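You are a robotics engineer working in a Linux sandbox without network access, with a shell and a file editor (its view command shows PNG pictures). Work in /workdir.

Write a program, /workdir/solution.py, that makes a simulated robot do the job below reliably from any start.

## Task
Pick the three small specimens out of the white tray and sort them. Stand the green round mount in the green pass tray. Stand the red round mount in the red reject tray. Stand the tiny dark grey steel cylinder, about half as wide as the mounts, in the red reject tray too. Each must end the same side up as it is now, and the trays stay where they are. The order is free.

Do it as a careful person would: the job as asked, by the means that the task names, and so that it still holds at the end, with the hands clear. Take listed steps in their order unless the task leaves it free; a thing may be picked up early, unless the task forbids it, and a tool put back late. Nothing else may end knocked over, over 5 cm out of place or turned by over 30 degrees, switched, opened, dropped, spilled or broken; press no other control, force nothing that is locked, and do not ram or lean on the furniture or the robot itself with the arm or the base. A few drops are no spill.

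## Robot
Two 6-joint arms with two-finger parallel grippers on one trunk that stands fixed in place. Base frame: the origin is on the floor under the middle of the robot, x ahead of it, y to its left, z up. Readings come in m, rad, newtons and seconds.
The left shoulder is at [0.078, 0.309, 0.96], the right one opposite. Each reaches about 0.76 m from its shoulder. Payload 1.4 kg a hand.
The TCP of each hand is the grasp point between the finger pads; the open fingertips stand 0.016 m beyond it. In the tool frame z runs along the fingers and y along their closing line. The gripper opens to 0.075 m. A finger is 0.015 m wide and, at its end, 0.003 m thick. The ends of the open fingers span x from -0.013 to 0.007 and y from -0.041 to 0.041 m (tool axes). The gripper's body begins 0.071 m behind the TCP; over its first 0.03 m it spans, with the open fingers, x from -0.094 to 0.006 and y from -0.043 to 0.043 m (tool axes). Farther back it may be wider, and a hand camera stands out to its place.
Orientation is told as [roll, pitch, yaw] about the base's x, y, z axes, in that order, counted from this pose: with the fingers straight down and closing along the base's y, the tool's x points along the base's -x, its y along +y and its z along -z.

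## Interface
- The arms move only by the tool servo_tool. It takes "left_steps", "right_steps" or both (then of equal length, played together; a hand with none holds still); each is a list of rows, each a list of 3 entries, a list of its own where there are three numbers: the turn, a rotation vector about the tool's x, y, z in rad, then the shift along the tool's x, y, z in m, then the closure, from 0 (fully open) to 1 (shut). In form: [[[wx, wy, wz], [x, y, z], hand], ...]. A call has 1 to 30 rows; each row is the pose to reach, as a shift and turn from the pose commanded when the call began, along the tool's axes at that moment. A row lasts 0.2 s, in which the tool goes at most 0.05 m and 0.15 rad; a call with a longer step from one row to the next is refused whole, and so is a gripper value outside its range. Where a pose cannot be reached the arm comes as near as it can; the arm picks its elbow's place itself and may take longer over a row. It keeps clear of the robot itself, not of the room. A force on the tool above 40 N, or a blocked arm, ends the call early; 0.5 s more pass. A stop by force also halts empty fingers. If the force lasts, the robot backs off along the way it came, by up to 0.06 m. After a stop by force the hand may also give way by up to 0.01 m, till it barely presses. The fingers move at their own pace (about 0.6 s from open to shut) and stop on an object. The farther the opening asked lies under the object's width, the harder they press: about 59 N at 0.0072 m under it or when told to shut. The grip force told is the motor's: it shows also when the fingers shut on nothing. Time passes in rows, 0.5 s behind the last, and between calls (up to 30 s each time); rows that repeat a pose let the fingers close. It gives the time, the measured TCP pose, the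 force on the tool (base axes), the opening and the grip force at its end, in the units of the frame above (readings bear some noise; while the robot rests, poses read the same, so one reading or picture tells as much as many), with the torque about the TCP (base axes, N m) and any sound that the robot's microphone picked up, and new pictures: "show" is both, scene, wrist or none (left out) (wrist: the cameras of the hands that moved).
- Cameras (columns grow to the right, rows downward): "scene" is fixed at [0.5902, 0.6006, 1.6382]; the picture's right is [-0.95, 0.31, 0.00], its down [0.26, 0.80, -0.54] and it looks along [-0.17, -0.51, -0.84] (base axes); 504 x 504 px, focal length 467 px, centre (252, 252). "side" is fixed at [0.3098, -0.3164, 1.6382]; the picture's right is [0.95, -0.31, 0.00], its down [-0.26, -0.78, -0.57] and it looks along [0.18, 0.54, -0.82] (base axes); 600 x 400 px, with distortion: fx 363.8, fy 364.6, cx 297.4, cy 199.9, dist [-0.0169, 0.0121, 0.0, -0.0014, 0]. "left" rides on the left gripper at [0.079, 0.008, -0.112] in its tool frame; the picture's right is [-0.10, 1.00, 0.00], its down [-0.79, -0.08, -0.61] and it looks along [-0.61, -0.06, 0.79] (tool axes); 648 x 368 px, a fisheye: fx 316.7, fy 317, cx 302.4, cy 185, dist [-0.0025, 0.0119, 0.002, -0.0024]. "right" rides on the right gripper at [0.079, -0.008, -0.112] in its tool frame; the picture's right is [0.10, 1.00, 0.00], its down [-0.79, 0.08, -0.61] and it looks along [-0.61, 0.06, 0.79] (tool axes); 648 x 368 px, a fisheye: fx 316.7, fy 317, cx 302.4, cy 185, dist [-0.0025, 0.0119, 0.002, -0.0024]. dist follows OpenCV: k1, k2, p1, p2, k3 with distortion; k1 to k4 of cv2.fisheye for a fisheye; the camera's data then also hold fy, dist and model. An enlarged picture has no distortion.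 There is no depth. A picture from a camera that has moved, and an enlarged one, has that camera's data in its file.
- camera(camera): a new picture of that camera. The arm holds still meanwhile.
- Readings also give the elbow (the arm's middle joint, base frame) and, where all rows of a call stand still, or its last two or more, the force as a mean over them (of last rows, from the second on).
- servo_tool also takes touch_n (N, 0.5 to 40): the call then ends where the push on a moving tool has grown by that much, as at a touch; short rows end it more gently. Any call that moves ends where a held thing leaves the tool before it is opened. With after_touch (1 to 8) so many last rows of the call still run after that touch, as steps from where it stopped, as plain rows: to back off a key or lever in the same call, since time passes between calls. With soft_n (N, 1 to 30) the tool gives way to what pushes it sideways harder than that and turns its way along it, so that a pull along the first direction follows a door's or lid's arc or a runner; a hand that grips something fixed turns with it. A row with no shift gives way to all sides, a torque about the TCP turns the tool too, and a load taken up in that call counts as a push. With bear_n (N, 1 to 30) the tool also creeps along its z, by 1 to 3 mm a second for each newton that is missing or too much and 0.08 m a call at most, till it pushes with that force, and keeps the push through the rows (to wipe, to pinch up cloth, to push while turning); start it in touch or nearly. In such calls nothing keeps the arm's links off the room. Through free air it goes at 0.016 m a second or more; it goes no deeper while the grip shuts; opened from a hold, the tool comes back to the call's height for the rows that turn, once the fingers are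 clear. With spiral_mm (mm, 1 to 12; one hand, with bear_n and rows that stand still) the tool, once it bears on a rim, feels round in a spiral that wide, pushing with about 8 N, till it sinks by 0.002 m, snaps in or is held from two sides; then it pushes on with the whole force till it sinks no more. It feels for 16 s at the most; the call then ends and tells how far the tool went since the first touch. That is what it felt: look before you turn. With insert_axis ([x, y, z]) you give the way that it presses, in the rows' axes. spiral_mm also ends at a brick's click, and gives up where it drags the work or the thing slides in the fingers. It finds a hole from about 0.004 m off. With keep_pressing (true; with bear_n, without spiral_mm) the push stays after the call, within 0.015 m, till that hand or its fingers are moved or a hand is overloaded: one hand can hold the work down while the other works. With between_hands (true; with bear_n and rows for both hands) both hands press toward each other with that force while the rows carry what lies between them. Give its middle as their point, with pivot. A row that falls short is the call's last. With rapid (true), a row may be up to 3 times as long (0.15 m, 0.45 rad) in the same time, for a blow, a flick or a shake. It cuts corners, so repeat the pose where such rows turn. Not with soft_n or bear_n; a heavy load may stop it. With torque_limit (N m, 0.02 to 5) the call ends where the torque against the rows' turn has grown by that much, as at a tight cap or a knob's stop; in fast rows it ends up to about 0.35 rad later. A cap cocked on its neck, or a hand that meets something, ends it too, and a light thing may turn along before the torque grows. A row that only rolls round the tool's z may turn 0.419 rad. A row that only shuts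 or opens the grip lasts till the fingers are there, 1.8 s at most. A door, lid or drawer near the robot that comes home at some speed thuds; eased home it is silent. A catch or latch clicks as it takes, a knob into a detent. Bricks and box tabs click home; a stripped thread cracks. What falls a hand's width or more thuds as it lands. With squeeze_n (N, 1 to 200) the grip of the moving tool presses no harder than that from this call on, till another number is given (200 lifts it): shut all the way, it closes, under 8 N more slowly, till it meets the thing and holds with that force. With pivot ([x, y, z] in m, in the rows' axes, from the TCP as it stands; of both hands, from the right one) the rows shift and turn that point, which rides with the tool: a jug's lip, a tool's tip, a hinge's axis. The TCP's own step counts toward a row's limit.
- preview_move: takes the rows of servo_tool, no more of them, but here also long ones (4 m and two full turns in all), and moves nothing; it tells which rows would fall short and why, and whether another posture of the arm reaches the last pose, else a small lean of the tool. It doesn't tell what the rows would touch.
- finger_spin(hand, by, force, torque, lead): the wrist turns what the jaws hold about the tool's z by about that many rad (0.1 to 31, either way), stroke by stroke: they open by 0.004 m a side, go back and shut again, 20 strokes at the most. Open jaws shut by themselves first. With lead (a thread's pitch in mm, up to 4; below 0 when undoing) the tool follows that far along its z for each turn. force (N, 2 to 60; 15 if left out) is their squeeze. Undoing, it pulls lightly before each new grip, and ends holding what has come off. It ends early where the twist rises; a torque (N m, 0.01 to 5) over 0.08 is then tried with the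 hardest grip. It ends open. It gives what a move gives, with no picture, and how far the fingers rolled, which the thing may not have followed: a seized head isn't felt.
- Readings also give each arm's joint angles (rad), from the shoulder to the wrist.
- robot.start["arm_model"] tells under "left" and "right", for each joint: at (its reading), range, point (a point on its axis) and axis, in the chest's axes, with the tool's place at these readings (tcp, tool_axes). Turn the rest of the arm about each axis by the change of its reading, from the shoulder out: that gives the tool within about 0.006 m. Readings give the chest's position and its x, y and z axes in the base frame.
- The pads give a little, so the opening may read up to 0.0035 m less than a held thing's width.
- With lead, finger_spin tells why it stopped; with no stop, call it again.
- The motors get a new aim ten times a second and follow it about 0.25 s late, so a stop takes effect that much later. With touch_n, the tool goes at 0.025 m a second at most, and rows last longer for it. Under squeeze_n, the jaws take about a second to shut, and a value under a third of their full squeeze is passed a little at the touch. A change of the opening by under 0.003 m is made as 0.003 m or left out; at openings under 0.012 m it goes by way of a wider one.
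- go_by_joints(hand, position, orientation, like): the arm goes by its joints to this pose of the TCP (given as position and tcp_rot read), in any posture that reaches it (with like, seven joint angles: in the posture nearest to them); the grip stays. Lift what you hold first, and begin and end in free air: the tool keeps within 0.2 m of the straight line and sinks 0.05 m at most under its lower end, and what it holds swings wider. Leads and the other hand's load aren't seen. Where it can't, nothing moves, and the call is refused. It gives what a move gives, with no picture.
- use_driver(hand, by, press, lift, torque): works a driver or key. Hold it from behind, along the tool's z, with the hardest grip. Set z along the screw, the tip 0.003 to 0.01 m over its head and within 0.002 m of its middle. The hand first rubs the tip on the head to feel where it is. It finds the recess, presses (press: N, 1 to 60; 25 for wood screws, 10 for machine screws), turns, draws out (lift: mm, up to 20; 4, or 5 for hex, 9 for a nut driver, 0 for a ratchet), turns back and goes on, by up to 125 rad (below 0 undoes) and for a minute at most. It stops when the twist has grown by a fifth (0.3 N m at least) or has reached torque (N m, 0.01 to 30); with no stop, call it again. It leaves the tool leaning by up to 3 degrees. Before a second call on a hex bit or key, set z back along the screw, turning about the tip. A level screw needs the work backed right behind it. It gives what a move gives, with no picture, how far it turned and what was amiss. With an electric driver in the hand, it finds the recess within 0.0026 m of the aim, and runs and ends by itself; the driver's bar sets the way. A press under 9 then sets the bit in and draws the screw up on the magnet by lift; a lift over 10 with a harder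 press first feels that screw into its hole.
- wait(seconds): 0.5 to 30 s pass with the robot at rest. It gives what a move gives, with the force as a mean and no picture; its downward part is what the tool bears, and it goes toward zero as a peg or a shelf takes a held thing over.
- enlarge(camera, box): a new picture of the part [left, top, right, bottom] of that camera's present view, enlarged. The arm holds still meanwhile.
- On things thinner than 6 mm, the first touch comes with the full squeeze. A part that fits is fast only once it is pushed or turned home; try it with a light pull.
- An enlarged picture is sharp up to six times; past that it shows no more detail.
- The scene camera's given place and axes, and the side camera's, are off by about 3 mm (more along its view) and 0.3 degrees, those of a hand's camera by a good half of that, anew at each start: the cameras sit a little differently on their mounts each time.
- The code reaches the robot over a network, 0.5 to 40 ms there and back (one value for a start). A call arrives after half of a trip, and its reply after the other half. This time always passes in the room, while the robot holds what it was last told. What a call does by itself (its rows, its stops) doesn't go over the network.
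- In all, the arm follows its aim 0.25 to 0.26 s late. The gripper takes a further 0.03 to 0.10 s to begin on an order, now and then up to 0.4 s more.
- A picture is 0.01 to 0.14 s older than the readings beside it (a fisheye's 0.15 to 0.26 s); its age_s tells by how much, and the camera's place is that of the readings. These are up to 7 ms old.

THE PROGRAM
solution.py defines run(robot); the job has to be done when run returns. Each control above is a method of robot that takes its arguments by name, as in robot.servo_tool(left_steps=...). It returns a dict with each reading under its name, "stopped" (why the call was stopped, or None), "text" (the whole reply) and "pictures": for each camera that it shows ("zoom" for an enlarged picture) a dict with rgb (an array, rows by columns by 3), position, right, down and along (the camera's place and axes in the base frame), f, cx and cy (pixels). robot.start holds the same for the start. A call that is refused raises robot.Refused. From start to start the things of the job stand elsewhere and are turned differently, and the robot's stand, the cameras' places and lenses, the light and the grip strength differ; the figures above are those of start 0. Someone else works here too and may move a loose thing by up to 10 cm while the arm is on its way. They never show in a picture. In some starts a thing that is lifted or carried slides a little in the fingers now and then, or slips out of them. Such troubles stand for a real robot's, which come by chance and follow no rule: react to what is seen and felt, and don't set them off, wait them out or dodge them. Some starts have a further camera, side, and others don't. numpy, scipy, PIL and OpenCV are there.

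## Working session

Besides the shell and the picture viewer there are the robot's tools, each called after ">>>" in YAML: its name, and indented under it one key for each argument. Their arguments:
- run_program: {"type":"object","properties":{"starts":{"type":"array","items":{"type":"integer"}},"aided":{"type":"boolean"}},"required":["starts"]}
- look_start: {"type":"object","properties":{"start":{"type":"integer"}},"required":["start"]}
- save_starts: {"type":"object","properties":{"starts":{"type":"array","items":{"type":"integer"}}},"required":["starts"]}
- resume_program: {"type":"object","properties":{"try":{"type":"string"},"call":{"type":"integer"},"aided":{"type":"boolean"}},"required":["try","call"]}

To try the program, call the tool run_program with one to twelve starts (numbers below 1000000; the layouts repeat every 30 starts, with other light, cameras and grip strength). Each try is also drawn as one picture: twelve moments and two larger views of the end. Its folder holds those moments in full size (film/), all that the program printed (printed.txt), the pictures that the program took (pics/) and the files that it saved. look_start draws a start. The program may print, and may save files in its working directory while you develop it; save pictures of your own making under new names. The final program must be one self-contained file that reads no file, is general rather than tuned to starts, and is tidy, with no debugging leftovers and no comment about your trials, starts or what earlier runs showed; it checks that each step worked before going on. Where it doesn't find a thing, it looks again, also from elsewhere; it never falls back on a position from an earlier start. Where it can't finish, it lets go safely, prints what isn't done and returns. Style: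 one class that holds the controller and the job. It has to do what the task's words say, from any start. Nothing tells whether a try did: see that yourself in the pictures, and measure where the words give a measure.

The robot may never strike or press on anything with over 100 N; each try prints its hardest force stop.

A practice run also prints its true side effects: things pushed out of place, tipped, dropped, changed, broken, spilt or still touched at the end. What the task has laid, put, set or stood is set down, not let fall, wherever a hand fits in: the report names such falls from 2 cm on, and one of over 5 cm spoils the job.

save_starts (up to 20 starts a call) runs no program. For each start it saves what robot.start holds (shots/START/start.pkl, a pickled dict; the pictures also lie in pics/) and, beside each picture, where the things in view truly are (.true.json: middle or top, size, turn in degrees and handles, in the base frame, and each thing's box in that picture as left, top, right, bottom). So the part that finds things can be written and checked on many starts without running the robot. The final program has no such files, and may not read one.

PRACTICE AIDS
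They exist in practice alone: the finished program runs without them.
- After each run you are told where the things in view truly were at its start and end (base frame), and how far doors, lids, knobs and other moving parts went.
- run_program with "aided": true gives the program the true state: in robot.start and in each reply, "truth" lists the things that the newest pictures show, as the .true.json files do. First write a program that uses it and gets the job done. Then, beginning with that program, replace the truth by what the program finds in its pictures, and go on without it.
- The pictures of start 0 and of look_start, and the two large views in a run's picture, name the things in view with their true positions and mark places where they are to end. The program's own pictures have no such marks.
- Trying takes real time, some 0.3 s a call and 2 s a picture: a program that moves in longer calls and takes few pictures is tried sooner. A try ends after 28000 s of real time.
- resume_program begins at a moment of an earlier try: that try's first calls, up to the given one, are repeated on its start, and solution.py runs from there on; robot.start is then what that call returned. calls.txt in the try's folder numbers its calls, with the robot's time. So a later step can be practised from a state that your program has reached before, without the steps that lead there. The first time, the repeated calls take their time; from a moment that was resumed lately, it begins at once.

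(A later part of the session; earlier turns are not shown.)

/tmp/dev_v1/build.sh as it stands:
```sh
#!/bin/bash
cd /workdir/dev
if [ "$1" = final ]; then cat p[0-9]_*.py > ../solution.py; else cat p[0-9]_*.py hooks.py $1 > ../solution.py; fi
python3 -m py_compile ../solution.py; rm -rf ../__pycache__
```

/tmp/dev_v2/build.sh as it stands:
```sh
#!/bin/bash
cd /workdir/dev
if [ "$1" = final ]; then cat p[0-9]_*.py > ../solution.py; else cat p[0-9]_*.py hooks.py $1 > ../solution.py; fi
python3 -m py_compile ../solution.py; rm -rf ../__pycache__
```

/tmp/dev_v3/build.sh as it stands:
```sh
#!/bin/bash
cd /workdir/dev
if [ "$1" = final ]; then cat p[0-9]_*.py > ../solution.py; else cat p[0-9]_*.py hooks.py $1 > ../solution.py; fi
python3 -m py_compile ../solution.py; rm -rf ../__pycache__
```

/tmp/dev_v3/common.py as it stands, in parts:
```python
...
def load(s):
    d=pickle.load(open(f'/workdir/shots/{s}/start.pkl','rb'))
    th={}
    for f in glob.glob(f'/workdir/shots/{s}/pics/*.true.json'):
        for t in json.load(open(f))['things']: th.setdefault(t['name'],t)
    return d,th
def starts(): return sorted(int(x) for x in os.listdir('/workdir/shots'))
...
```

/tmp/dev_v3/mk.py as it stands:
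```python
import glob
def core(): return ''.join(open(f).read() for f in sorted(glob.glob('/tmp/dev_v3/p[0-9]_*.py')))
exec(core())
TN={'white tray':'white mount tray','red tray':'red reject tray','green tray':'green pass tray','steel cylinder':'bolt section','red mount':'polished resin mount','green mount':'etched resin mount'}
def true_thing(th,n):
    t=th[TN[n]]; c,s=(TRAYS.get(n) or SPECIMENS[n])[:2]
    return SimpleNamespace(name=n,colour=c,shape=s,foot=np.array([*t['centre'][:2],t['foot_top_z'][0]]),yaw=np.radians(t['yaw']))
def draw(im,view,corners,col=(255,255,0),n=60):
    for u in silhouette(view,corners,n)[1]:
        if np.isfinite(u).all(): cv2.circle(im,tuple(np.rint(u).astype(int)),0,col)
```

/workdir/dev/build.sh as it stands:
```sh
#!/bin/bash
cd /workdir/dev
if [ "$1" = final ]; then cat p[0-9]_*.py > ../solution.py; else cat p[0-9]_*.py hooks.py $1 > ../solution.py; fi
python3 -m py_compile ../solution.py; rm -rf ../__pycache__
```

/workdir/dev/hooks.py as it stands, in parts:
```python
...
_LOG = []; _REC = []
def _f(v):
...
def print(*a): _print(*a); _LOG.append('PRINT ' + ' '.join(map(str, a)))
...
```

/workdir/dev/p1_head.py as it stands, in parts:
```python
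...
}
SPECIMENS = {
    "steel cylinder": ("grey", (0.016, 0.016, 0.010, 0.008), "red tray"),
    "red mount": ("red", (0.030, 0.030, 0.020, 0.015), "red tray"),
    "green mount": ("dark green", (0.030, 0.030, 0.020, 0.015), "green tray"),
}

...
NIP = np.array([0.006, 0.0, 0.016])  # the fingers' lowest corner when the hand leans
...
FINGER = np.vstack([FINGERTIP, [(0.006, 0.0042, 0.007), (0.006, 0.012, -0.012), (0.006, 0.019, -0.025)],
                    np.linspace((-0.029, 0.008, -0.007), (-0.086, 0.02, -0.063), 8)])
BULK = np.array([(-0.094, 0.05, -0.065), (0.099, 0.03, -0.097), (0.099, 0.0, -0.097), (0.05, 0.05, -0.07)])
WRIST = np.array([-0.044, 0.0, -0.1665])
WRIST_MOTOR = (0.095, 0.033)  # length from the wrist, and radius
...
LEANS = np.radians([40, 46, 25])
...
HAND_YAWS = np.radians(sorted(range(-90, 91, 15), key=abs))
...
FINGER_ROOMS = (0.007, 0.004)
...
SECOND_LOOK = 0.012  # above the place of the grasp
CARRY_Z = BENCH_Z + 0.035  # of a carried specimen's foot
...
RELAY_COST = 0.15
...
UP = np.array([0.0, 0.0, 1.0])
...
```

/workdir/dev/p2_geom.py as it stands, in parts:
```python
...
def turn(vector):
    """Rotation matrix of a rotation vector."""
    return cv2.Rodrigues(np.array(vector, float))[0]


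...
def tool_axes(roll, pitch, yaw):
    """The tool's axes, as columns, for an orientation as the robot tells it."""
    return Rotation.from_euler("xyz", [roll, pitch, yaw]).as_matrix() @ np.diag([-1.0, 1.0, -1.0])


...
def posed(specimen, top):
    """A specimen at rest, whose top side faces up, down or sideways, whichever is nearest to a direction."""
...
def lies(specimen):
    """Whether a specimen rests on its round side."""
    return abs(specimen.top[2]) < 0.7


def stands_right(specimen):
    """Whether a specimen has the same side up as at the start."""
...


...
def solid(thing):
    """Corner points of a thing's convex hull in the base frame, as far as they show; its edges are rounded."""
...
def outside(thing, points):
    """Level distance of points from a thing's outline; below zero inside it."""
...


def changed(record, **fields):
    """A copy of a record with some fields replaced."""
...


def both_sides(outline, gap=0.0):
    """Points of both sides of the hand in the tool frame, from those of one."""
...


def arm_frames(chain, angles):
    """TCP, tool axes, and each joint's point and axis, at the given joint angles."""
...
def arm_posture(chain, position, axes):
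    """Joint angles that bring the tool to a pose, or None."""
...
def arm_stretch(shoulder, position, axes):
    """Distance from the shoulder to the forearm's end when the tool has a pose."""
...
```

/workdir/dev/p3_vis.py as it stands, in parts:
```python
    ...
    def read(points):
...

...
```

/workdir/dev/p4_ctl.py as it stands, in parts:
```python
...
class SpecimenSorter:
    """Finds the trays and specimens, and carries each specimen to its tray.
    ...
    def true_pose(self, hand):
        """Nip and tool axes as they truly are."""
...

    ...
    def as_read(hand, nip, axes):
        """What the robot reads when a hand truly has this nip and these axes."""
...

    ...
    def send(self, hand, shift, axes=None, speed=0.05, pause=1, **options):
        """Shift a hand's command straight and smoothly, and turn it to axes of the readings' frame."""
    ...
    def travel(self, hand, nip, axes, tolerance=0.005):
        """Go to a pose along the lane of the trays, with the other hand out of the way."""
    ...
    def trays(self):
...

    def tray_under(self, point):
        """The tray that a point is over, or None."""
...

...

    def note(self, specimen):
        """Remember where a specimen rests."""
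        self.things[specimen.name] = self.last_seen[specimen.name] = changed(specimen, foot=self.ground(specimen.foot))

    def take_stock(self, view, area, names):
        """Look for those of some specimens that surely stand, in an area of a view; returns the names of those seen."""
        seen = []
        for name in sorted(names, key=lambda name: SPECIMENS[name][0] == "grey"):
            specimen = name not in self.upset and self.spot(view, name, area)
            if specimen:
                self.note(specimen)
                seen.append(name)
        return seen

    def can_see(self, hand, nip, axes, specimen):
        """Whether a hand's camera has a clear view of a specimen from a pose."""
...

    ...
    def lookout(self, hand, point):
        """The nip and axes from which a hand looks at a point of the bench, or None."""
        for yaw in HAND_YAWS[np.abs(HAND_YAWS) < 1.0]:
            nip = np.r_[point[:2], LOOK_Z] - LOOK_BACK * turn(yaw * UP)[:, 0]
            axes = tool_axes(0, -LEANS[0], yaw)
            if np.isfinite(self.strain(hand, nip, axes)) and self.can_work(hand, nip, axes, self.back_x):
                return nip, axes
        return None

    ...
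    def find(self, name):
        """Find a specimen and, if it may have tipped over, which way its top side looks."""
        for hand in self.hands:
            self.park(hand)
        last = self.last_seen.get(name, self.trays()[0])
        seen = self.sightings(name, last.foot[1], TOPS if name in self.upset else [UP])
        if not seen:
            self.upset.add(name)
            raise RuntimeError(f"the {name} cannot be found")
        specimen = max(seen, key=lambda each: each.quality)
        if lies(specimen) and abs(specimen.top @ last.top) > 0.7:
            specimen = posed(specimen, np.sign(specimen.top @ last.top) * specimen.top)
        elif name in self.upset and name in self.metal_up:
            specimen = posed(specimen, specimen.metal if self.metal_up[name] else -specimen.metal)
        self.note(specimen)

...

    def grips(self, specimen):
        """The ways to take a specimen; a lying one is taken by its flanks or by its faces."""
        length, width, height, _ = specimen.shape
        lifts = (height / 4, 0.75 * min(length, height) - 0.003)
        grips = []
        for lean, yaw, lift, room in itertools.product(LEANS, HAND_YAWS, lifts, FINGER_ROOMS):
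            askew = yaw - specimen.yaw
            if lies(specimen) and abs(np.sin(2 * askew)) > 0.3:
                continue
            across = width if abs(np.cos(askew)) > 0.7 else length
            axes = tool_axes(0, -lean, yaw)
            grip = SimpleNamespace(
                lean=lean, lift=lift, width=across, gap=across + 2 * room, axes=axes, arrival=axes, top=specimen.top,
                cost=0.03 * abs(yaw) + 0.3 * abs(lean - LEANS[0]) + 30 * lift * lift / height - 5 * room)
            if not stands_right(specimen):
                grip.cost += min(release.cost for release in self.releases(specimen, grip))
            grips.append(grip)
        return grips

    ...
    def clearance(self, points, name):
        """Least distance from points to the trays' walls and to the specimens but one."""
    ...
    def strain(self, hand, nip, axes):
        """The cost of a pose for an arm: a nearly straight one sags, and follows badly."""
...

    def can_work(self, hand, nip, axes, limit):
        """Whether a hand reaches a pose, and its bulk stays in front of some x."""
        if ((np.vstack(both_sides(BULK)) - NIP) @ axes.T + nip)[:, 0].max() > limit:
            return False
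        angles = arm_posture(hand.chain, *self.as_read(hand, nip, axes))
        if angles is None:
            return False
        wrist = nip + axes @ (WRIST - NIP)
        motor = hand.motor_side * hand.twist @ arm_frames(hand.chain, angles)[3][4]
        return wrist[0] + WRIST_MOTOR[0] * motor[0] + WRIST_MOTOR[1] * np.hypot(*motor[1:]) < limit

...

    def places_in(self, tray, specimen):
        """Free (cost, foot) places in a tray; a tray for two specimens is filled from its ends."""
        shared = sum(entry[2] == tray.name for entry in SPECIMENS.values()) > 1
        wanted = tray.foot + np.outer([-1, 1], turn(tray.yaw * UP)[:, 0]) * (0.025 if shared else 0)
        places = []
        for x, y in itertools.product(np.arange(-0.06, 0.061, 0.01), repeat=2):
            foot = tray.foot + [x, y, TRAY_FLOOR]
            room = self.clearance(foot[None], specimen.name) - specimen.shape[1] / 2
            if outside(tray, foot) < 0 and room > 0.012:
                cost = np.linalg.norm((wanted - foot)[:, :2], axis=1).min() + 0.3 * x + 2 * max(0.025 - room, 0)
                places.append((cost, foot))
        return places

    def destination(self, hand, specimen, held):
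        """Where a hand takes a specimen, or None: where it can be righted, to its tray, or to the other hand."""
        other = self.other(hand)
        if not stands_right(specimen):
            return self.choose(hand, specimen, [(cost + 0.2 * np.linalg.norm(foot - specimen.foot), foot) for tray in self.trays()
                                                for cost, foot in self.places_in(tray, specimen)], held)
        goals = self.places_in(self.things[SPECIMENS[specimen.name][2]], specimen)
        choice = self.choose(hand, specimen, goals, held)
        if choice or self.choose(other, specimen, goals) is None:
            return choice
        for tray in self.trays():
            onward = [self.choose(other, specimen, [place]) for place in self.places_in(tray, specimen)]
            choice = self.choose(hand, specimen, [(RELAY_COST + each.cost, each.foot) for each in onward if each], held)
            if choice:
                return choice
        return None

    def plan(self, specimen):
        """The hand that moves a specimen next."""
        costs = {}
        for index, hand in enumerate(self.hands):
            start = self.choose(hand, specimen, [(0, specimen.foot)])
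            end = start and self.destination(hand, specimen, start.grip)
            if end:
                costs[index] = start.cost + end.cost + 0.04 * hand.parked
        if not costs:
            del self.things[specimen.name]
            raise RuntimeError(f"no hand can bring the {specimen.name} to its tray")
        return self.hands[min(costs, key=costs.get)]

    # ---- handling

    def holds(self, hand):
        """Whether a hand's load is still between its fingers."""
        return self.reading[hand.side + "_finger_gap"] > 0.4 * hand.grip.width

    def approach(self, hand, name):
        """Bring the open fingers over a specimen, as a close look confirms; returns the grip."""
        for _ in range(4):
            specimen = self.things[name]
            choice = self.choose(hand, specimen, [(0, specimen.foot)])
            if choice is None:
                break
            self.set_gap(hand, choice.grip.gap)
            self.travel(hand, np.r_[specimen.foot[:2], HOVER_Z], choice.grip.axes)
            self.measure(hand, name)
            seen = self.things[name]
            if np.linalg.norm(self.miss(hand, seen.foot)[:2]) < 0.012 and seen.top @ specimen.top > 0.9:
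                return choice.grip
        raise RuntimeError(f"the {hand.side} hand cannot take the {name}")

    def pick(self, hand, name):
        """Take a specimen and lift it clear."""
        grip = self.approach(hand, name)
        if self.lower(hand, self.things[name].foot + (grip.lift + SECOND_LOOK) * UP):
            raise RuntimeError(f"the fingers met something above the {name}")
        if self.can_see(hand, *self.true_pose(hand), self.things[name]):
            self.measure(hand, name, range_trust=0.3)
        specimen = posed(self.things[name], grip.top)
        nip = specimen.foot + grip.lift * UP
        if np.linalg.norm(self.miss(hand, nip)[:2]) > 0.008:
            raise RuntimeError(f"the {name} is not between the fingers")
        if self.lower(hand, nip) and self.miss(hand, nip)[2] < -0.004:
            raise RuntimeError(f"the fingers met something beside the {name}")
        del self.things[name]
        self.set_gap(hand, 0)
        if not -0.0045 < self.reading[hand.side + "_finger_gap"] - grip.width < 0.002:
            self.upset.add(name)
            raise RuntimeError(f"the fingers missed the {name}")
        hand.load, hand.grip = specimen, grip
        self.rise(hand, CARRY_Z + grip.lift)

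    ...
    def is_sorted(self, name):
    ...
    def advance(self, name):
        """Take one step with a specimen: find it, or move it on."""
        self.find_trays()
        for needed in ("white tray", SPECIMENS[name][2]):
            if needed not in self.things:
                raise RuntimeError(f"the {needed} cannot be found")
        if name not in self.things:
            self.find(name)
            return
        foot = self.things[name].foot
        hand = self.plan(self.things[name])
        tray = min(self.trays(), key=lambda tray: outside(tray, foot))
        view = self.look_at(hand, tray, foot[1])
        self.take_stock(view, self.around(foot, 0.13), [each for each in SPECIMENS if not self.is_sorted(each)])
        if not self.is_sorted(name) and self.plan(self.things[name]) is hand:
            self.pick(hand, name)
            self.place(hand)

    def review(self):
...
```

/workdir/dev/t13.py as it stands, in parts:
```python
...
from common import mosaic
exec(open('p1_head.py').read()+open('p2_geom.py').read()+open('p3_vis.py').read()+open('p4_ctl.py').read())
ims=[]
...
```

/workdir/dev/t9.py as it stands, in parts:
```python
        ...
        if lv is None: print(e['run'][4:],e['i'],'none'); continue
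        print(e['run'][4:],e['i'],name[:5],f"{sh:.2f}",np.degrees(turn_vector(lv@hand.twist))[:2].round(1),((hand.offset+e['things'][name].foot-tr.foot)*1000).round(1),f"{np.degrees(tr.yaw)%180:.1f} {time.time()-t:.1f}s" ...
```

```bash
cd /workdir/dev; cp -r /workdir/dev /tmp/dev_v4; python3 - <<'E'
import re
p='p4_ctl.py'; s=open(p).read()
def rep(a,b,n=1):
    global s
    assert s.count(a)==n,(a,s.count(a))
    s=s.replace(a,b)
# joint choice of hand and lean
rep('''    def grips(self, specimen):
        """The ways to take a specimen; a lying one is taken by its flanks or by its faces."""''','''    def grips(self, specimen, leans=LEANS):
        """The ways to take a specimen; a lying one is taken by its flanks or by its faces."""''')
rep("itertools.product(LEANS, HAND_YAWS, lifts, FINGER_ROOMS)","itertools.product(leans, HAND_YAWS, lifts, FINGER_ROOMS)")
a=s.index("    def can_work("); b=s.index("    def places_in(")
s=s[:a]+'''    def is_free(self, points):
        """Whether points lie over the lane, or in front of a tray's back; instruments may stand anywhere else."""
        ahead = points[points[:, 0] > self.back_x, None] + np.outer(np.arange(0.02, 0.16, 0.01), [1, 0, 0])
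        return np.any([outside(tray, ahead) < 0 for tray in self.trays()], axis=(0, 2)).all()

    def can_work(self, hand, nip, axes):
        """Whether a hand reaches a pose, and its bulk and its wrist stay where there is room."""
        if not self.is_free((np.vstack(both_sides(BULK)) - NIP) @ axes.T + nip):
            return False
        angles = arm_posture(hand.chain, *self.as_read(hand, nip, axes))
        if angles is None:
            return False
        motor = hand.motor_side * hand.twist @ arm_frames(hand.chain, angles)[3][4]
        end = nip + axes @ (WRIST - NIP) + WRIST_MOTOR[0] * motor
        return self.is_free(end[None] + [WRIST_MOTOR[1] * np.hypot(*motor[1:]), 0, 0])

    def choose(self, hand, specimen, places, grips):
        """The best of some (cost, foot) places and some grips for a hand and a specimen, with its cost, or None."""
        options = [(cost + grip.cost, foot, grip) for (cost, foot), grip in itertools.product(places, grips)]
        best, least = None, np.inf
        for cost, foot, grip in sorted(options, key=lambda option: option[0]):
            if cost >= least:
                break
            nip = foot + grip.lift * UP
            cost += self.strain(hand, nip, grip.axes)
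            if cost >= least:
                continue
            points = np.vstack(both_sides(FINGER, grip.gap) + both_sides(BULK))
            room = self.clearance((points - NIP) @ grip.axes.T + nip, specimen.name)
            cost += 12 * max(0.008 - room, 0)
            if room < 0.001 or cost >= least:
                continue
            if not self.can_see(hand, nip + SECOND_LOOK * UP, grip.axes, changed(specimen, foot=foot)):
                cost += 0.05
            if cost < least and self.can_work(hand, nip, grip.axes):
                best, least = SimpleNamespace(foot=foot, grip=grip, cost=cost), cost
        return best

'''+s[b:]
rep("self.can_work(hand, nip, axes, self.back_x)","self.can_work(hand, nip, axes)")
a=s.index("    def destination("); b=s.index("    # ---- handling")
s=s[:a]+'''    def destination(self, hand, specimen, held):
        """Where a hand takes a specimen, or None: where it can be righted, to its tray, or to the other hand."""
        releases = self.releases(specimen, held)
        if not stands_right(specimen):
            places = [(cost + 0.2 * np.linalg.norm(foot - specimen.foot), foot)
                      for tray in self.trays() for cost, foot in self.places_in(tray, specimen)]
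            return self.choose(hand, specimen, places, releases)
        goals = self.places_in(self.things[SPECIMENS[specimen.name][2]], specimen)
        other, grips = self.other(hand), self.grips(specimen)
        choice = self.choose(hand, specimen, goals, releases)
        if choice or self.choose(other, specimen, goals, grips) is None:
            return choice
        for tray in self.trays():
            onward = filter(None, [self.choose(other, specimen, [place], grips)
                                   for place in self.places_in(tray, specimen)])
            choice = self.choose(hand, specimen, [(RELAY_COST + each.cost, each.foot) for each in onward], releases)
            if choice:
                return choice
        return None

    def plan(self, name):
        """The hand that moves a specimen next, and its lean."""
        specimen = self.things[name]
        best, least = None, np.inf
        for lean, hand in itertools.product(LEANS, self.hands):
            start = self.choose(hand, specimen, [(0.04 * hand.parked, specimen.foot)], self.grips(specimen, [lean]))
            end = start and start.cost < least and self.destination(hand, specimen, start.grip)
            if end and start.cost + end.cost < least:
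                best, least = (hand, lean), start.cost + end.cost
        if best is None:
            del self.things[name]
            raise RuntimeError(f"no hand can bring the {name} to its tray")
        return best

'''+s[b:]
rep('''    def approach(self, hand, name):''','''    def approach(self, hand, name, lean):''')
rep("choice = self.choose(hand, specimen, [(0, specimen.foot)])\n            if choice is None","choice = self.choose(hand, specimen, [(0, specimen.foot)], self.grips(specimen, [lean]))\n            if choice is None")
rep('''    def pick(self, hand, name):
        """Take a specimen and lift it clear."""
        grip = self.approach(hand, name)
''','''    def pick(self, hand, name, grip):
        """Take the specimen that a hand hovers over, and lift it clear."""
''')
rep('''        hand = self.plan(self.things[name])
''','''        hand, _ = self.plan(name)
''')
rep('''        if not self.is_sorted(name) and self.plan(self.things[name]) is hand:
            self.pick(hand, name)
            self.place(hand)
''','''        chosen, lean = self.plan(name)
        grip = chosen is hand and not self.is_sorted(name) and self.approach(hand, name, lean)
        if grip and not self.is_sorted(name):
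            self.pick(hand, name, grip)
            self.place(hand)
''')
# which side is up
rep('''        self.note(specimen)
        self.metal_up.setdefault(name, specimen.metal @ specimen.top > 0)
''','''        if name not in self.upset:
            self.metal_up.setdefault(name, specimen.metal @ specimen.top > 0)
        elif not lies(specimen):
            specimen = self.oriented(specimen)
        if stands_right(specimen):
            self.upset.discard(name)
        self.note(specimen)
''')
rep('''    def note(self, specimen):''','''    def oriented(self, specimen):
        """A spotted specimen with its top side told by its metal face, if it is known where that one was."""
        if specimen.name not in self.metal_up:
            return specimen
        return posed(specimen, specimen.metal if self.metal_up[specimen.name] else -specimen.metal)

    def note(self, specimen):''')
rep('''        specimen = max(seen, key=lambda each: each.quality)
''','''        specimen = max(seen, key=lambda each: each.quality - 0.6 * np.linalg.norm((each.foot - last.foot)[:2]))
''')
rep('''        elif name in self.upset and name in self.metal_up:
            specimen = posed(specimen, specimen.metal if self.metal_up[name] else -specimen.metal)
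''','''        elif name in self.upset:
            specimen = self.oriented(specimen)
''')
open(p,'w').write(s)
p='hooks.py'; s=open(p).read()
rep("""{getattr(v,'quality',0):.2f}>\"""","""{getattr(v,'quality',0):.2f}{' M%+d' % np.sign(v.metal@v.top) if hasattr(v,'metal') else ''}>\"""")
open(p,'w').write(s)
E
cat mk.py | head -12; cat t24.py
cat > t17.py <<'E'
# plans on the saved layouts (or random ones), with true positions
from common import *; from mk import *
import time,sys
def sim(S):
    out=[]; worst=0
    for n in SPECIMENS:
        for _ in range(3):
            if S.is_sorted(n): break
            try: h,lean=S.plan(n)
            except RuntimeError: out.append('FAIL'); break
            sp=S.things[n]; a=S.choose(h,sp,[(0,sp.foot)],S.grips(sp,[lean])); b=S.destination(h,sp,a.grip); h.parked=False; S.other(h).parked=True
            st=lambda c:arm_stretch(h.shoulder,*S.as_read(h,c.foot+c.grip.lift*UP,c.grip.axes))*1000
            f=lambda c:f"{np.degrees(np.arctan2(-c.grip.axes[0,1],c.grip.axes[1,1])):.0f}/{st(c):.0f}"
            worst=max(worst,st(a),st(b))
            out.append(f"{n[0]}{h.side[0].upper()}{np.degrees(a.grip.lean):.0f}{'h' if a.grip.lift>sp.shape[2]/3 else ''}:{f(a)}>{f(b)}"); S.things[n]=changed(sp,foot=b.foot)
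    return out,worst
if len(sys.argv)<2:
  for s in starts():
    d,th=load(s); S=SpecimenSorter(SimpleNamespace(start=d))
    for n in TN: S.things[n]=true_thing(th,n)
    w=S.things['white tray']; S.lane_x,S.back_x=w.foot[0],solid(w)[:,0].max()
    for h in S.hands: h.parked=True; h.measured=True
    t=time.time(); out,_=sim(S)
    print(s,' '.join(out),f'{time.time()-t:.1f}s')
else:
  rng=np.random.default_rng(int(sys.argv[1])); d,th=load(0); U=rng.uniform; fails=0
  for k in range(int(sys.argv[2])):
    S=SpecimenSorter(SimpleNamespace(start=d))
    for n in TN: S.things[n]=true_thing(th,n)
    w0=S.things['white tray'].foot.copy(); w=np.array([rng.choice([0.45,0.5,0.55]),U(0.02,0.42),0.8])
    for n in ['white tray',*SPECIMENS]: S.things[n].foot=S.things[n].foot+w-w0
    while True:
        r=w+[U(-0.035,0.01),U(-0.29,-0.16),0]; g=w+[U(-0.025,0.07),U(-0.52,-0.34),0]
        if r[1]-g[1]>0.16 and (g[0]-w[0]<0.01 or g[1]<-0.24): break
    S.things['red tray'].foot=r; S.things['green tray'].foot=g
    for n in ('red tray','green tray'): S.things[n].yaw=U(0,np.pi)
    S.lane_x,S.back_x=w[0],solid(S.things['white tray'])[:,0].max()
    for h in S.hands: h.parked=True; h.measured=True; h.twist=turn(rng.normal(0,0.03,3)); h.offset=rng.normal(0,0.005,3)
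    t=time.time(); out,worst=sim(S); fails+='FAIL' in out
    if 'FAIL' in out or worst>503 or time.time()-t>5: print(k,w[:2].round(3),r[:2].round(3),g[:2].round(3),' '.join(out),f'{time.time()-t:.1f}s')
  print('fails',fails)
E
python3 t17.py
```

```text
import glob
def core(): return ''.join(open(f).read() for f in sorted(glob.glob('/workdir/dev/p[0-9]_*.py')))
exec(core())
TN={'white tray':'white mount tray','red tray':'red reject tray','green tray':'green pass tray','steel cylinder':'bolt section','red mount':'polished resin mount','green mount':'etched resin mount'}
def true_thing(th,n):
    t=th[TN[n]]; c,s=(TRAYS.get(n) or SPECIMENS[n])[:2]
    return SimpleNamespace(name=n,colour=c,shape=s,foot=np.array([*t['centre'][:2],t['foot_top_z'][0]]),yaw=np.radians(t['yaw']) if n in TRAYS else 0.0,top=UP)
def draw(im,view,corners,col=(255,255,0),n=60):
    for u in silhouette(view,corners,n)[1]:
        if np.isfinite(u).all(): cv2.circle(im,tuple(np.rint(u).astype(int)),0,col)
# planning only: righting from random poses
from common import *; from mk import *
import time,sys
rng=np.random.default_rng(int(sys.argv[1]))
for s in starts():
    d,th=load(s); row=[]; t=time.time()
    for n in SPECIMENS:
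        S=SpecimenSorter(SimpleNamespace(start=d))
        for k in TRAYS: S.things[k]=true_thing(th,k)
        w=S.things['white tray']; S.lane_x,S.back_x=w.foot[0],solid(w)[:,0].max()
        for h in S.hands: h.parked=True; h.measured=True
        a=rng.integers(24)*np.pi/12; top=-UP if rng.random()<.5 else np.array([np.cos(a),np.sin(a),0])
        sp=posed(make_thing(n,0.8),top)
        while True:
            sp.foot=S.ground([S.lane_x+rng.uniform(-.045,.035),rng.uniform(S.things[SPECIMENS[n][2]].foot[1],w.foot[1]+.03),0])
            if S.clearance(sp.foot[None]+.002*UP,n)>sp.shape[1]/2 and min(abs(outside(t,sp.foot)+.002) for t in S.trays())>sp.shape[1]/2+.002: break
        S.note(sp); out=[n[0]+('D' if top[2] else f'{np.degrees(a):.0f}')+':']
        for _ in range(7):
            if S.is_sorted(n): break
            try: h=S.plan(S.things[n])
            except RuntimeError: out.append('FAIL'); break
            sp=S.things[n]; a=S.choose(h,sp,[(0,sp.foot)]); b=S.destination(h,sp,a.grip); h.parked=False; S.other(h).parked=True
            f=lambda c:f"{np.degrees(np.arctan2(-c.grip.axes[0,1],c.grip.axes[1,1])):.0f}"
            out.append(f"{h.side[0].upper()}{f(a)}{'^' if b.grip.arrival is not b.grip.axes else '>'}{f(b)}{S.tray_under(b.foot).name[0]}"); S.note(changed(posed(sp,b.grip.top),foot=b.foot))
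        else: out.append('LOOP')
        row.append(' '.join(out))
    print(s,' | '.join(row),f'{time.time()-t:.0f}s',flush=True)
0 sL40:-0/356>-0/316 rL40:-0/411>-0/365 gL40:-45/452>-30/478 0.3s
1 sR40:-0/469>-0/341 rR46:15/497>-0/363 gR46:45/478>-0/333 1.2s
2 sR40:-0/404>-0/292 rR40:-0/472>-0/339 gR40:45/437>15/342 0.5s
3 sL40:-0/344>-0/433 rL40:-0/367>-0/446 gL40:-45/329>-0/349 gR46:30/477>-0/304 2.0s
4 sL40:-0/377>-0/465 rL40:-0/377>-15/478 gR40:45/435>15/341 0.6s
5 sL40:-0/324>-0/392 rL40:-0/355>-0/435 gL40:-45/337>-0/321 gR46:45/502>-15/377 1.5s
6 sL40:-0/313>-0/395 rL40:-0/329>-0/442 gR46:45/487>-0/287 1.2s
7 sL40:-0/263>-0/372 rL40:-0/301>-0/413 gL46:-0/225>-45/473 0.4s
8 sR40:-0/385>-0/270 rR40:-0/453>-0/314 gR40:-0/463>-15/352 0.5s
9 sL40:-0/305>-0/367 rL40:-0/349>-0/366 gL40:-45/361>-30/478 0.2s
10 sR40:-0/397>-0/278 rR40:-0/465>-0/330 gR40:-0/477>-0/311 0.4s
11 sR40:-0/370>-0/246 rR40:-0/437>-0/298 gR40:-0/446>-0/263 0.5s
12 sL40:-0/262>-0/336 rL40:-0/301>-0/313 gL46:-0/226>-45/480 0.5s
13 sL40:-0/256>-0/304 rL40:-0/301>-0/344 gL40:-45/323>-0/432 0.2s
14 sR40:-0/402>-0/302 rR40:-0/469>-0/285 gR40:45/434>-0/279 0.5s
15 sL40:-0/303>-0/371 rL40:-0/352>-0/409 gL40:-45/379>-15/474 0.2s
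16 sL40:-0/255>-0/306 rL40:-0/302>-0/310 gL40:-45/331>-30/465 0.2s
17 sL40:-0/379>-0/433 rL40:-0/409>-0/471 gL46:-0/322>-45/484 0.4s
18 sL40:-0/304>-0/343 rL40:-0/350>-0/366 gL40:-45/368>-0/472 0.2s
19 sL40:-0/305>-0/329 rL40:-0/359>-0/353 gL40:-45/399>-0/414 0.2s
```

```bash
cd /workdir/dev; (OMP_NUM_THREADS=1 python3 t17.py 1 100 > /tmp/a1.txt &  OMP_NUM_THREADS=1 python3 t17.py 2 100 > /tmp/a2.txt; wait); cat /tmp/a1.txt /tmp/a2.txt | cut -c1-190
```

```text
21 [0.55  0.214] [0.536 0.037] [ 0.538 -0.23 ] sL40:-0/379>-0/435 rL40:-0/408>-0/466 FAIL 1.1s
39 [0.55  0.111] [ 0.559 -0.061] [ 0.576 -0.398] sR40:15/476>-0/442 rL46:-0/416>-30/489 gR46:45/505>-0/379 1.3s
46 [0.45  0.262] [0.439 0.027] [ 0.488 -0.247] sL40:-0/269>-0/359 rL40:-0/304>-0/394 gL46:-0/225>-45/512 0.7s
47 [0.55  0.276] [0.537 0.045] [ 0.539 -0.232] sL40:-0/362>-0/423 rL40:-0/401>-0/462 FAIL 1.2s
54 [0.55  0.218] [0.545 0.004] [ 0.595 -0.241] sL40:-0/376>-0/447 rL40:-0/407>-15/472 gL40:-45/381>45/445 gR46:45/510>-0/390 1.5s
64 [0.5   0.252] [0.496 0.018] [ 0.497 -0.265] sL40:-0/321>-0/405 rL40:-0/356>-0/446 FAIL 1.1s
81 [0.55  0.193] [ 0.55  -0.045] [ 0.539 -0.297] sL40:-0/390>-15/472 rL46:-0/392>-30/479 gL40:-45/387>-0/387 gR46:45/510>-0/342 1.6s
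93 [0.55  0.322] [0.536 0.037] [ 0.54  -0.149] sL40:-0/355>-0/464 rL40:-0/397>-0/455 gL46:-0/322>-45/507 0.8s
98 [0.55  0.269] [ 0.555 -0.015] [ 0.553 -0.208] sL40:-0/359>-0/466 rL46:-0/370>-15/470 FAIL 1.3s
fails 4
5 [0.55  0.239] [ 0.545 -0.024] [ 0.549 -0.197] sL40:-0/376>-0/469 rL46:-0/385>-15/474 FAIL 1.3s
9 [0.55  0.267] [0.522 0.01 ] [ 0.54  -0.221] sL40:-0/367>-0/463 rL40:-0/404>-0/452 FAIL 1.1s
16 [0.5  0.27] [0.502 0.077] [ 0.517 -0.242] sL40:-0/306>-0/361 rL40:-0/346>-0/399 FAIL 1.6s
32 [0.55  0.205] [ 0.534 -0.004] [ 0.578 -0.307] sL40:-0/372>-0/437 rL40:-0/402>-15/465 FAIL 1.5s
50 [0.55  0.274] [0.516 0.03 ] [ 0.552 -0.185] sL40:-0/368>-0/416 rL40:-0/407>-0/455 FAIL 1.2s
58 [0.5   0.159] [ 0.492 -0.076] [ 0.532 -0.277] sR40:15/474>-0/355 rL40:-0/372>-0/467 gR46:45/505>-0/321 1.2s
60 [0.55  0.248] [0.55  0.006] [ 0.588 -0.248] sL40:-0/372>-0/460 rL40:-0/406>-30/478 FAIL 1.8s
62 [0.55  0.224] [ 0.552 -0.004] [ 0.557 -0.249] sL40:-0/375>-0/456 rL40:-0/405>-30/477 FAIL 1.2s
70 [0.55  0.208] [0.538 0.041] [ 0.592 -0.311] sL40:-0/381>-0/415 rL40:-0/413>-0/456 gL40:-45/390>45/448 gR46:45/505>-0/384 1.5s
73 [0.5   0.279] [0.466 0.102] [ 0.486 -0.228] sL40:-0/329>-0/346 rL40:-0/366>-0/395 FAIL 1.1s
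78 [0.55  0.287] [0.523 0.043] [ 0.547 -0.191] sL40:-0/354>-0/395 rL40:-0/396>-0/446 FAIL 1.2s
82 [0.55 0.32] [0.52  0.141] [ 0.538 -0.161] sL40:-0/354>-0/369 rL40:-0/399>-0/391 gL46:-0/328>-30/505 0.9s
91 [0.55  0.206] [ 0.547 -0.065] [ 0.539 -0.3  ] sL40:-0/378>-30/473 rL40:-0/412>-15/479 FAIL 1.2s
fails 10
```

```bash
cd /workdir/dev; python3 - <<'E'
p='p1_head.py'; s=open(p).read()
a='''    "red mount": ("red", (0.030, 0.030, 0.020, 0.015), "red tray"),
'''
b='''    "green mount": ("dark green", (0.030, 0.030, 0.020, 0.015), "green tray"),
'''
s=s.replace(a+b,b+a).replace('SPECIMENS = {\n','SPECIMENS = {  # in the order of work, which leaves room to pass the green mount from arm to arm\n')
open(p,'w').write(s)
E
sed -i 's/>{f(b)}"); S.things/>{f(b)}{S.tray_under(b.foot).name[0]}"); S.things/' t17.py
(OMP_NUM_THREADS=1 python3 t17.py 1 100 > /tmp/a1.txt &  OMP_NUM_THREADS=1 python3 t17.py 2 100 > /tmp/a2.txt; wait); cat /tmp/a1.txt /tmp/a2.txt | cut -c1-190; python3 t17.py
```

```text
39 [0.55  0.111] [ 0.559 -0.061] [ 0.576 -0.398] sR40:15/476>-0/442r gR46:45/505>-0/379g rL46:-0/416>-30/489r 0.9s
46 [0.45  0.262] [0.439 0.027] [ 0.488 -0.247] sL40:-0/269>-0/359r gL46:-0/225>-45/512g rL40:-0/304>-0/394r 0.5s
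54 [0.55  0.218] [0.545 0.004] [ 0.595 -0.241] sL40:-0/376>-0/447r gL40:-45/381>45/445w gR46:45/510>-0/390g rL40:-0/407>-15/472r 1.1s
81 [0.55  0.193] [ 0.55  -0.045] [ 0.539 -0.297] sL40:-0/390>-15/472r gL40:-45/387>-0/387w gR46:45/510>-0/342g rL46:-0/392>-30/479r 1.1s
fails 0
58 [0.5   0.159] [ 0.492 -0.076] [ 0.532 -0.277] sR40:15/474>-0/355r gR46:45/505>-0/321g rL40:-0/372>-0/467r 0.8s
70 [0.55  0.208] [0.538 0.041] [ 0.592 -0.311] sL40:-0/381>-0/415r gL40:-45/390>45/448w gR46:45/505>-0/384g rL40:-0/413>-0/456r 1.1s
82 [0.55 0.32] [0.52  0.141] [ 0.538 -0.161] sL40:-0/354>-0/369r gL46:-0/328>-30/505g rL40:-0/399>-0/391r 0.6s
fails 0
0 sL40:-0/356>-0/316r gL40:-45/452>-30/478g rL40:-0/411>-0/365r 0.3s
1 sR40:-0/469>-0/341r gR46:45/478>-0/333g rR46:15/497>-0/363r 1.1s
2 sR40:-0/404>-0/292r gR40:45/437>15/342g rR40:-0/472>-0/339r 0.5s
3 sL40:-0/344>-0/433r gL40:-45/329>-0/349w gR46:30/477>-0/304g rL40:-0/367>-0/446r 1.6s
4 sL40:-0/377>-0/465r gR40:45/435>15/341g rR40:-0/470>-0/338r 0.6s
5 sL40:-0/324>-0/392r gL40:-45/337>-0/321w gR46:45/502>-15/377g rL40:-0/355>-0/435r 1.2s
6 sL40:-0/313>-0/395r gR46:45/487>-0/287g rL40:-0/329>-0/442r 0.9s
7 sL40:-0/263>-0/372r gL46:-0/225>-45/473g rL40:-0/301>-0/413r 0.4s
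8 sR40:-0/385>-0/270r gR40:-0/463>-15/352g rR40:-0/453>-0/314r 0.4s
9 sL40:-0/305>-0/367r gL40:-45/361>-30/478g rL40:-0/349>-0/366r 0.2s
10 sR40:-0/397>-0/278r gR40:-0/477>-0/311g rR40:-0/465>-0/330r 0.4s
11 sR40:-0/370>-0/246r gR40:-0/446>-0/263g rR40:-0/437>-0/298r 0.4s
12 sL40:-0/262>-0/336r gL46:-0/226>-45/480g rL40:-0/301>-0/313r 0.4s
13 sL40:-0/256>-0/304r gL40:-45/323>-0/432g rL40:-0/301>-0/344r 0.2s
14 sR40:-0/402>-0/302r gR40:45/434>-0/279g rR40:-0/469>-0/285r 0.4s
15 sL40:-0/303>-0/371r gL40:-45/379>-15/474g rL40:-0/352>-0/409r 0.2s
16 sL40:-0/255>-0/306r gL40:-45/331>-30/465g rL40:-0/302>-0/310r 0.2s
17 sL40:-0/379>-0/433r gL46:-0/322>-45/484g rL40:-0/409>-0/471r 0.4s
18 sL40:-0/304>-0/343r gL40:-45/368>-0/472g rL40:-0/350>-0/366r 0.2s
19 sL40:-0/305>-0/329r gL40:-45/399>-0/414g rL40:-0/359>-0/353r 0.2s
```

```bash
cd /workdir/dev; python3 - <<'E'
s=open('t24.py').read()
s=s.replace("try: h=S.plan(S.things[n])","try: h,lean=S.plan(n)").replace("a=S.choose(h,sp,[(0,sp.foot)])","a=S.choose(h,sp,[(0,sp.foot)],S.grips(sp,[lean]))")
open('t24.py','w').write(s)
E
cat > x_slip.py <<'E'
# experiment: one specimen is let fall on a rim on its way; the program has to recover
TN={'steel cylinder':'bolt section','red mount':'polished resin mount','green mount':'etched resin mount'}
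_place=SpecimenSorter.place
def _slip(self,hand):
    if not hasattr(self,'rng'):
        self.rng=np.random.default_rng(int(abs(self.robot.start['left_position'][0])*1e6+abs(self.robot.start['right_position'][1])*1e5)+SEED)
        self.victim=list(SPECIMENS)[self.rng.integers(3)]
    if hand.load.name!=self.victim: return _place(self,hand)
    self.victim=None; rng=self.rng
    c=self.destination(hand,hand.load,hand.grip); a=self.true_pose(hand)[0]; b=np.r_[min(c.foot[0],self.tray_under(c.foot).foot[0]-0.03),c.foot[1],CARRY_Z+hand.grip.lift]
    a[0]=min(a[0],self.lane_x); a[2]=b[2]; P=np.linspace(a,b,200); r=hand.load.shape[0]/2
    d=np.min([abs(outside(t,P)+0.002) for t in self.trays()],axis=0)
    ok=np.flatnonzero(d<0.6*r)
    if not len(ok): self.victim=hand.load.name; return _place(self,hand)
    p=P[rng.choice(ok)]; u=(b-a)/np.linalg.norm(b-a)
    self.travel(hand,p-0.012*u,tool_axes(0,-hand.grip.lean,0),0.003)
    load=hand.load; hand.load=None; hand.gap=0.06; self.send(hand,0.04*u,speed=0.08,pause=3); hand.load=load; hand.gap=0
    _LOG.append(f'PRINT DROP {load.name} at {_f(p)}')
    self.send(hand,np.zeros(3),pause=5)
SpecimenSorter.place=_slip
_find=SpecimenSorter.find
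def _find2(self,name):
    try: _find(self,name)
    finally:
        for _,_,o in _REC[::-1][:6]:
            tr=[t for t in (o.get('truth') or []) if t['name']==TN[name]] if isinstance(o,dict) else []
            if tr: _LOG.append(f"PRINT TRUTH { {k:v for k,v in tr[0].items() if k not in('box','name','boxes','size')} }"); break
SpecimenSorter.find=_find2
SEED=0
E
OMP_NUM_THREADS=1 python3 t24.py 1 | cut -c1-170; ./build.sh x_slip.py
```

```text
0 s165: L-15^-105w L-0>-0r | gD: L-45^90r L90^90r L-15>-30g | r90: L-0>75r L-15^90r 1s
1 sD: L-75^105w L15>-75w L15^-150w R30>-0r | gD: R30^-90r R-0>90r R-0^-90r R-0>-0g | r270: R-0>-75r R15^-90r 5s
2 s120: R30>75w L-15^-120w L-0>-15r | gD: R-30^90r R-0>-75r R15^-105r R-0>15g | r240: L60^-120w L-0>-15r 7s
3 s180: FAIL | gD: L-0^90r R90^120g | r285: L15>-90r L-0^-120w L-0>-0r 3s
4 s300: FAIL | gD: R-0^-90r L-90^-135w R-0>15g | rD: R-0^-90r L-90^-135w L-0>-0r 5s
5 sD: R-0^-90r L-90^-120w L-0>-0r | g165: L-15^-120w L-0>-0w R45>-15g | r240: L60^-120w L-0>-0r 3s
6 s315: L45>-75w L15^-120w L-0>-0r | gD: R30^-90r L-90^-120w R30>-0g | rD: R-0^-90r L-90^-120w L-0>-0r 6s
7 sD: R60^-90r L-90^-120w L-0>-0r | gD: R15^-90r L-90^-120w L-0>-45g | rD: R15^-90r L-90^-120w L-0>-0r 5s
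8 sD: R45^90r R-0>-90r R-0^105r | gD: R-45^90r R90^105r R-0>-15g | rD: R-0^90r R90^105r 7s
9 sD: L-0^-105w L-15>75w L-15^120w L-0>-0r | gD: R60^-105g R-15>75g R-15^-105g | rD: L-0^-105w L-15>75w L-15^-120w L-0>-0r 6s
10 s315: R45>-75r R15^105r | g270: R-0>-75r R15^105r R-45>-0g | r255: R75^105r 5s
11 sD: R-15^90r R90^105r | g345: FAIL | rD: R-0^90r R90^90r 4s
12 s345: FAIL | g60: R-30>75r L-15^-105r R15>-0g | rD: L-0^-105w L-15>75w L-15^-120w L-0>-0r 3s
13 sD: L15^90r L-0>-75r L15^-120w L-0>-0r | g255: L-15>-75r L15^-120w L-0>-0g | r75: L-15>75r L-15^-120w L-0>-0r 5s
14 sD: R-60^90r R90^105r | gD: R-0^90r R-0>-75r R15^105r R-0>-0g | rD: R-0^90r R-0>-75r R15^105r 8s
15 s195: L15^-120w L-0>-0r | gD: L-0^-105w L-15>75w L-15^-120w L-0>-15g | rD: L-0^-105w L-15>75w L-15^-120w L-0>-0r 5s
16 s285: L15>-75w L15^-120w L-0>-0r | gD: L-15^-90r L-0>75r L-15^-120r L-0>-30g | rD: L-0^-90r L-0>75r L-15^-120r 4s
17 s60: L-30>60w L-30^105w L-0>-0r | gD: L15^105w L15>-75w L15^-120w L-0>-45g | rD: L-0^105w L15>-75w L15^-120w L-0>-0r 4s
18 s180: L-0^-120w L-0>-0r | g225: L45^105r L-0>-0g | rD: L-0^-105w L-15>75w L-15^-120w L-0>-0r 3s
19 sD: L-0^-105w L-15>75w L-15^120w L-0>-0r | gD: R75^-90g L-90^120w L-0>-0g | rD: L-0^-105w L-15>75w L-15^120w L-0>-0r 5s
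```

>>> run_program:
  starts: [42,43,39]
  aided: true

```text
start 42: the program ran to its end; ended at 406 s after 279 calls; force stops 0; side effects: none; picture: runs/013_start42/film.png
truly, at the start (base frame, m): etched resin mount middle [0.423, 0.341, 0.814], turned -61.0 degrees; green pass tray middle [0.452, -0.204, 0.811], turned 32.0 degrees; polished resin mount middle [0.477, 0.289, 0.814], turned -101.0 degrees; red reject tray middle [0.435, 0.091, 0.811], turned 76.0 degrees; bolt section middle [0.43, 0.239, 0.809], turned 180.0 degrees; spectrometer power switch middle [0.515, -0.07, 0.885], turned to 0.0 degrees (shut 0.0, open 70.0); spectrometer spark button middle [0.523, 0.15, 0.89], slid to -0.0 (shut 0.0, open 0.003); spectrometer setting sample middle [0.47, 0.609, 0.807], turned -100.0 degrees; white mount tray middle [0.45, 0.289, 0.807], turned -90.0 degrees
truly, at the end (base frame, m): etched resin mount middle [0.441, -0.193, 0.814], turned -176.0 degrees; green pass tray middle [0.452, -0.204, 0.811], turned 32.0 degrees; polished resin mount middle [0.46, 0.101, 0.814], turned -71.0 degrees; red reject tray middle [0.437, 0.093, 0.811], turned 77.0 degrees; bolt section middle [0.434, 0.074, 0.809], turned 175.0 degrees; steel test disc middle [0.443, -0.638, 0.811], turned -93.0 degrees; white mount tray middle [0.45, 0.289, 0.807], turned -90.0 degrees; spectrometer setting sample middle [0.47, 0.609, 0.807], turned -100.0 degrees; steel test disc middle [0.497, -0.638, 0.811], turned -106.0 degrees; micro tester start button middle [0.603, -0.43, 0.865], slid to -0.0 (shut 0.0, open 0.003); micro tester power switch middle [0.595, -0.52, 0.858], turned to 0.0 degrees (shut 0.0, open 70.0); steel test disc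 middle [0.443, -0.7, 0.811], turned -109.0 degrees; blue disc tray middle [0.47, -0.7, 0.807], turned -90.0 degrees; steel test disc middle [0.497, -0.7, 0.811], turned -110.0 degrees; steel test disc middle [0.443, -0.762, 0.811], turned -90.0 degrees; spectrometer spark button middle [0.523, 0.15, 0.89], slid to -0.0 (shut 0.0, open 0.003)
truly, parts that move: spectrometer power switch turns from 0 (shut) to 70 (open) degrees: 0 at the start, 0 to 0 on the way, 0 at the end; spectrometer spark button slides from 0 (shut) to 3 (open) mm: -0 at the start, -0 to -0 on the way, -0 at the end; microscope picture button slides from 0 (shut) to 3 (open) mm: -0 at the start, -0 to -0 on the way, -0 at the end; micro tester start button slides from 0 (shut) to 3 (open) mm: -0 at the start, -0 to -0 on the way, -0 at the end; micro tester power switch turns from 0 (shut) to 70 (open) degrees: 0 at the start, 0 to 0 on the way, 0 at the end; second hardness bench drawer slides from 0 (shut) to 380 (open) mm: 0 at the start, 0 to 0 on the way, 0 at the end; third hardness bench drawer slides from 0 (shut) to 380 (open) mm: 0 at the start, 0 to 0 on the way, 0 at the end
Trouble: the green mount has left the fingers.
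Trouble: the fingers met something beside the green mount.
Trouble: the left hand cannot take the green mount.
Trouble: the green mount is not between the fingers.

start 43: the program ran to its end; ended at 173 s after 142 calls; force stops 0; side effects: none; picture: runs/013_start43/film.png
truly, at the start (base frame, m): etched resin mount middle [0.423, 0.372, 0.814], turned -61.0 degrees; green pass tray middle [0.429, -0.055, 0.811], turned 84.0 degrees; polished resin mount middle [0.477, 0.32, 0.814], turned -101.0 degrees; red reject tray middle [0.446, 0.111, 0.811], turned 6.0 degrees; bolt section middle [0.43, 0.27, 0.809], turned 180.0 degrees; white mount tray middle [0.45, 0.32, 0.807], turned -90.0 degrees; spectrometer power switch middle [0.515, -0.07, 0.885], turned to 0.0 degrees (shut 0.0, open 70.0); spectrometer spark button middle [0.523, 0.15, 0.89], slid to -0.0 (shut 0.0, open 0.003); spectrometer setting sample middle [0.47, 0.64, 0.807], turned -100.0 degrees; second hardness bench drawer middle [0.54, 0.26, 0.665], slid to 0.0 (shut 0.0, open 0.38)
truly, at the end (base frame, m): etched resin mount middle [0.427, -0.058, 0.814], turned -79.0 degrees; green pass tray middle [0.429, -0.055, 0.811], turned 84.0 degrees; polished resin mount middle [0.464, 0.106, 0.814], turned -102.0 degrees; red reject tray middle [0.446, 0.111, 0.811], turned 6.0 degrees; bolt section middle [0.418, 0.108, 0.809], turned 178.0 degrees; white mount tray middle [0.443, 0.319, 0.807], turned -92.0 degrees; steel test disc middle [0.443, -0.638, 0.811], turned -93.0 degrees; spectrometer setting sample middle [0.47, 0.64, 0.807], turned -100.0 degrees; steel test disc middle [0.497, -0.638, 0.811], turned -106.0 degrees; steel test disc middle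 [0.443, -0.7, 0.811], turned -109.0 degrees; micro tester start button middle [0.603, -0.43, 0.865], slid to -0.0 (shut 0.0, open 0.003); micro tester power switch middle [0.595, -0.52, 0.858], turned to 0.0 degrees (shut 0.0, open 70.0); blue disc tray middle [0.47, -0.7, 0.807], turned -90.0 degrees; steel test disc middle [0.497, -0.7, 0.811], turned -110.0 degrees; spectrometer spark button middle [0.523, 0.15, 0.89], slid to -0.0 (shut 0.0, open 0.003); steel test disc middle [0.443, -0.762, 0.811], turned -90.0 degrees
truly, parts that move: spectrometer power switch turns from 0 (shut) to 70 (open) degrees: 0 at the start, 0 to 0 on the way, 0 at the end; spectrometer spark button slides from 0 (shut) to 3 (open) mm: -0 at the start, -0 to -0 on the way, -0 at the end; second hardness bench drawer slides from 0 (shut) to 380 (open) mm: 0 at the start, 0 to 0 on the way, 0 at the end; microscope picture button slides from 0 (shut) to 3 (open) mm: -0 at the start, -0 to -0 on the way, -0 at the end; micro tester start button slides from 0 (shut) to 3 (open) mm: -0 at the start, -0 to -0 on the way, -0 at the end; micro tester power switch turns from 0 (shut) to 70 (open) degrees: 0 at the start, 0 to 0 on the way, 0 at the end; third hardness bench drawer slides from 0 (shut) to 380 (open) mm: 0 at the start, 0 to 0 on the way, 0 at the end
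Trouble: the green mount has left the fingers.

start 39: the program ran to its end; ended at 256 s after 131 calls; force stops 0; side effects: section tipped; section on the floor; section was dropped, not set down; picture: runs/013_start39/film.png
truly, at the start (base frame, m): etched resin mount middle [0.473, 0.362, 0.814], turned -61.0 degrees; green pass tray middle [0.496, -0.105, 0.811], turned -113.0 degrees; polished resin mount middle [0.527, 0.31, 0.814], turned -101.0 degrees; red reject tray middle [0.499, 0.121, 0.811], turned -114.0 degrees; bolt section middle [0.48, 0.26, 0.809], turned 180.0 degrees; white mount tray middle [0.5, 0.31, 0.807], turned -90.0 degrees; spectrometer spark button middle [0.573, 0.15, 0.89], slid to -0.0 (shut 0.0, open 0.003); spectrometer power switch middle [0.565, -0.07, 0.885], turned to 0.0 degrees (shut 0.0, open 70.0); spectrometer setting sample middle [0.52, 0.63, 0.807], turned -100.0 degrees; second hardness bench drawer middle [0.59, 0.26, 0.665], slid to 0.0 (shut 0.0, open 0.38)
truly, at the end (base frame, m): etched resin mount middle [0.487, -0.099, 0.814], turned -47.0 degrees; green pass tray middle [0.496, -0.105, 0.811], turned -113.0 degrees; polished resin mount middle [0.49, 0.097, 0.814], turned -101.0 degrees; red reject tray middle [0.499, 0.121, 0.811], turned -114.0 degrees; white mount tray middle [0.5, 0.311, 0.807], turned -90.0 degrees; steel test disc middle [0.493, -0.638, 0.811], turned -93.0 degrees; spectrometer setting sample middle [0.52, 0.63, 0.807], turned -100.0 degrees; steel test disc middle [0.493, -0.7, 0.811], turned -109.0 degrees; steel test disc middle [0.547, -0.638, 0.811], turned -106.0 degrees; blue disc tray middle [0.52, -0.7, 0.807], turned -90.0 degrees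; micro tester power switch middle [0.645, -0.52, 0.858], turned to 0.0 degrees (shut 0.0, open 70.0); micro tester start button middle [0.653, -0.43, 0.865], slid to -0.0 (shut 0.0, open 0.003); steel test disc middle [0.547, -0.7, 0.811], turned -110.0 degrees; steel test disc middle [0.493, -0.762, 0.811], turned -90.0 degrees; spectrometer spark button middle [0.573, 0.15, 0.89], slid to -0.0 (shut 0.0, open 0.003)
truly, parts that move: spectrometer spark button slides from 0 (shut) to 3 (open) mm: -0 at the start, -0 to -0 on the way, -0 at the end; spectrometer power switch turns from 0 (shut) to 70 (open) degrees: 0 at the start, 0 to 0 on the way, 0 at the end; second hardness bench drawer slides from 0 (shut) to 380 (open) mm: 0 at the start, 0 to 0 on the way, 0 at the end; micro tester start button slides from 0 (shut) to 3 (open) mm: -0 at the start, -0 to -0 on the way, -0 at the end; micro tester power switch turns from 0 (shut) to 70 (open) degrees: 0 at the start, 0 to 0 on the way, 0 at the end; microscope picture button slides from 0 (shut) to 3 (open) mm: -0 at the start, -0 to -0 on the way, -0 at the end; third hardness bench drawer slides from 0 (shut) to 380 (open) mm: 0 at the start, 0 to 0 on the way, 0 at the end; spark stand clamp lever turns from -4 (shut) to 100 (open) degrees: 100 at the start, 100 to 100 on the way, 100 at the end
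Trouble: the steel cylinder is not where it was.
Trouble: the steel cylinder has left the fingers.
Trouble: no hand can bring the steel cylinder to its tray.
Trouble: no hand can bring the steel cylinder to its tray.
Trouble: no hand can bring the steel cylinder to its tray.
Trouble: no hand can bring the steel cylinder to its tray.
Not done: the steel cylinder is not seen standing in the red tray with its top side up.
```

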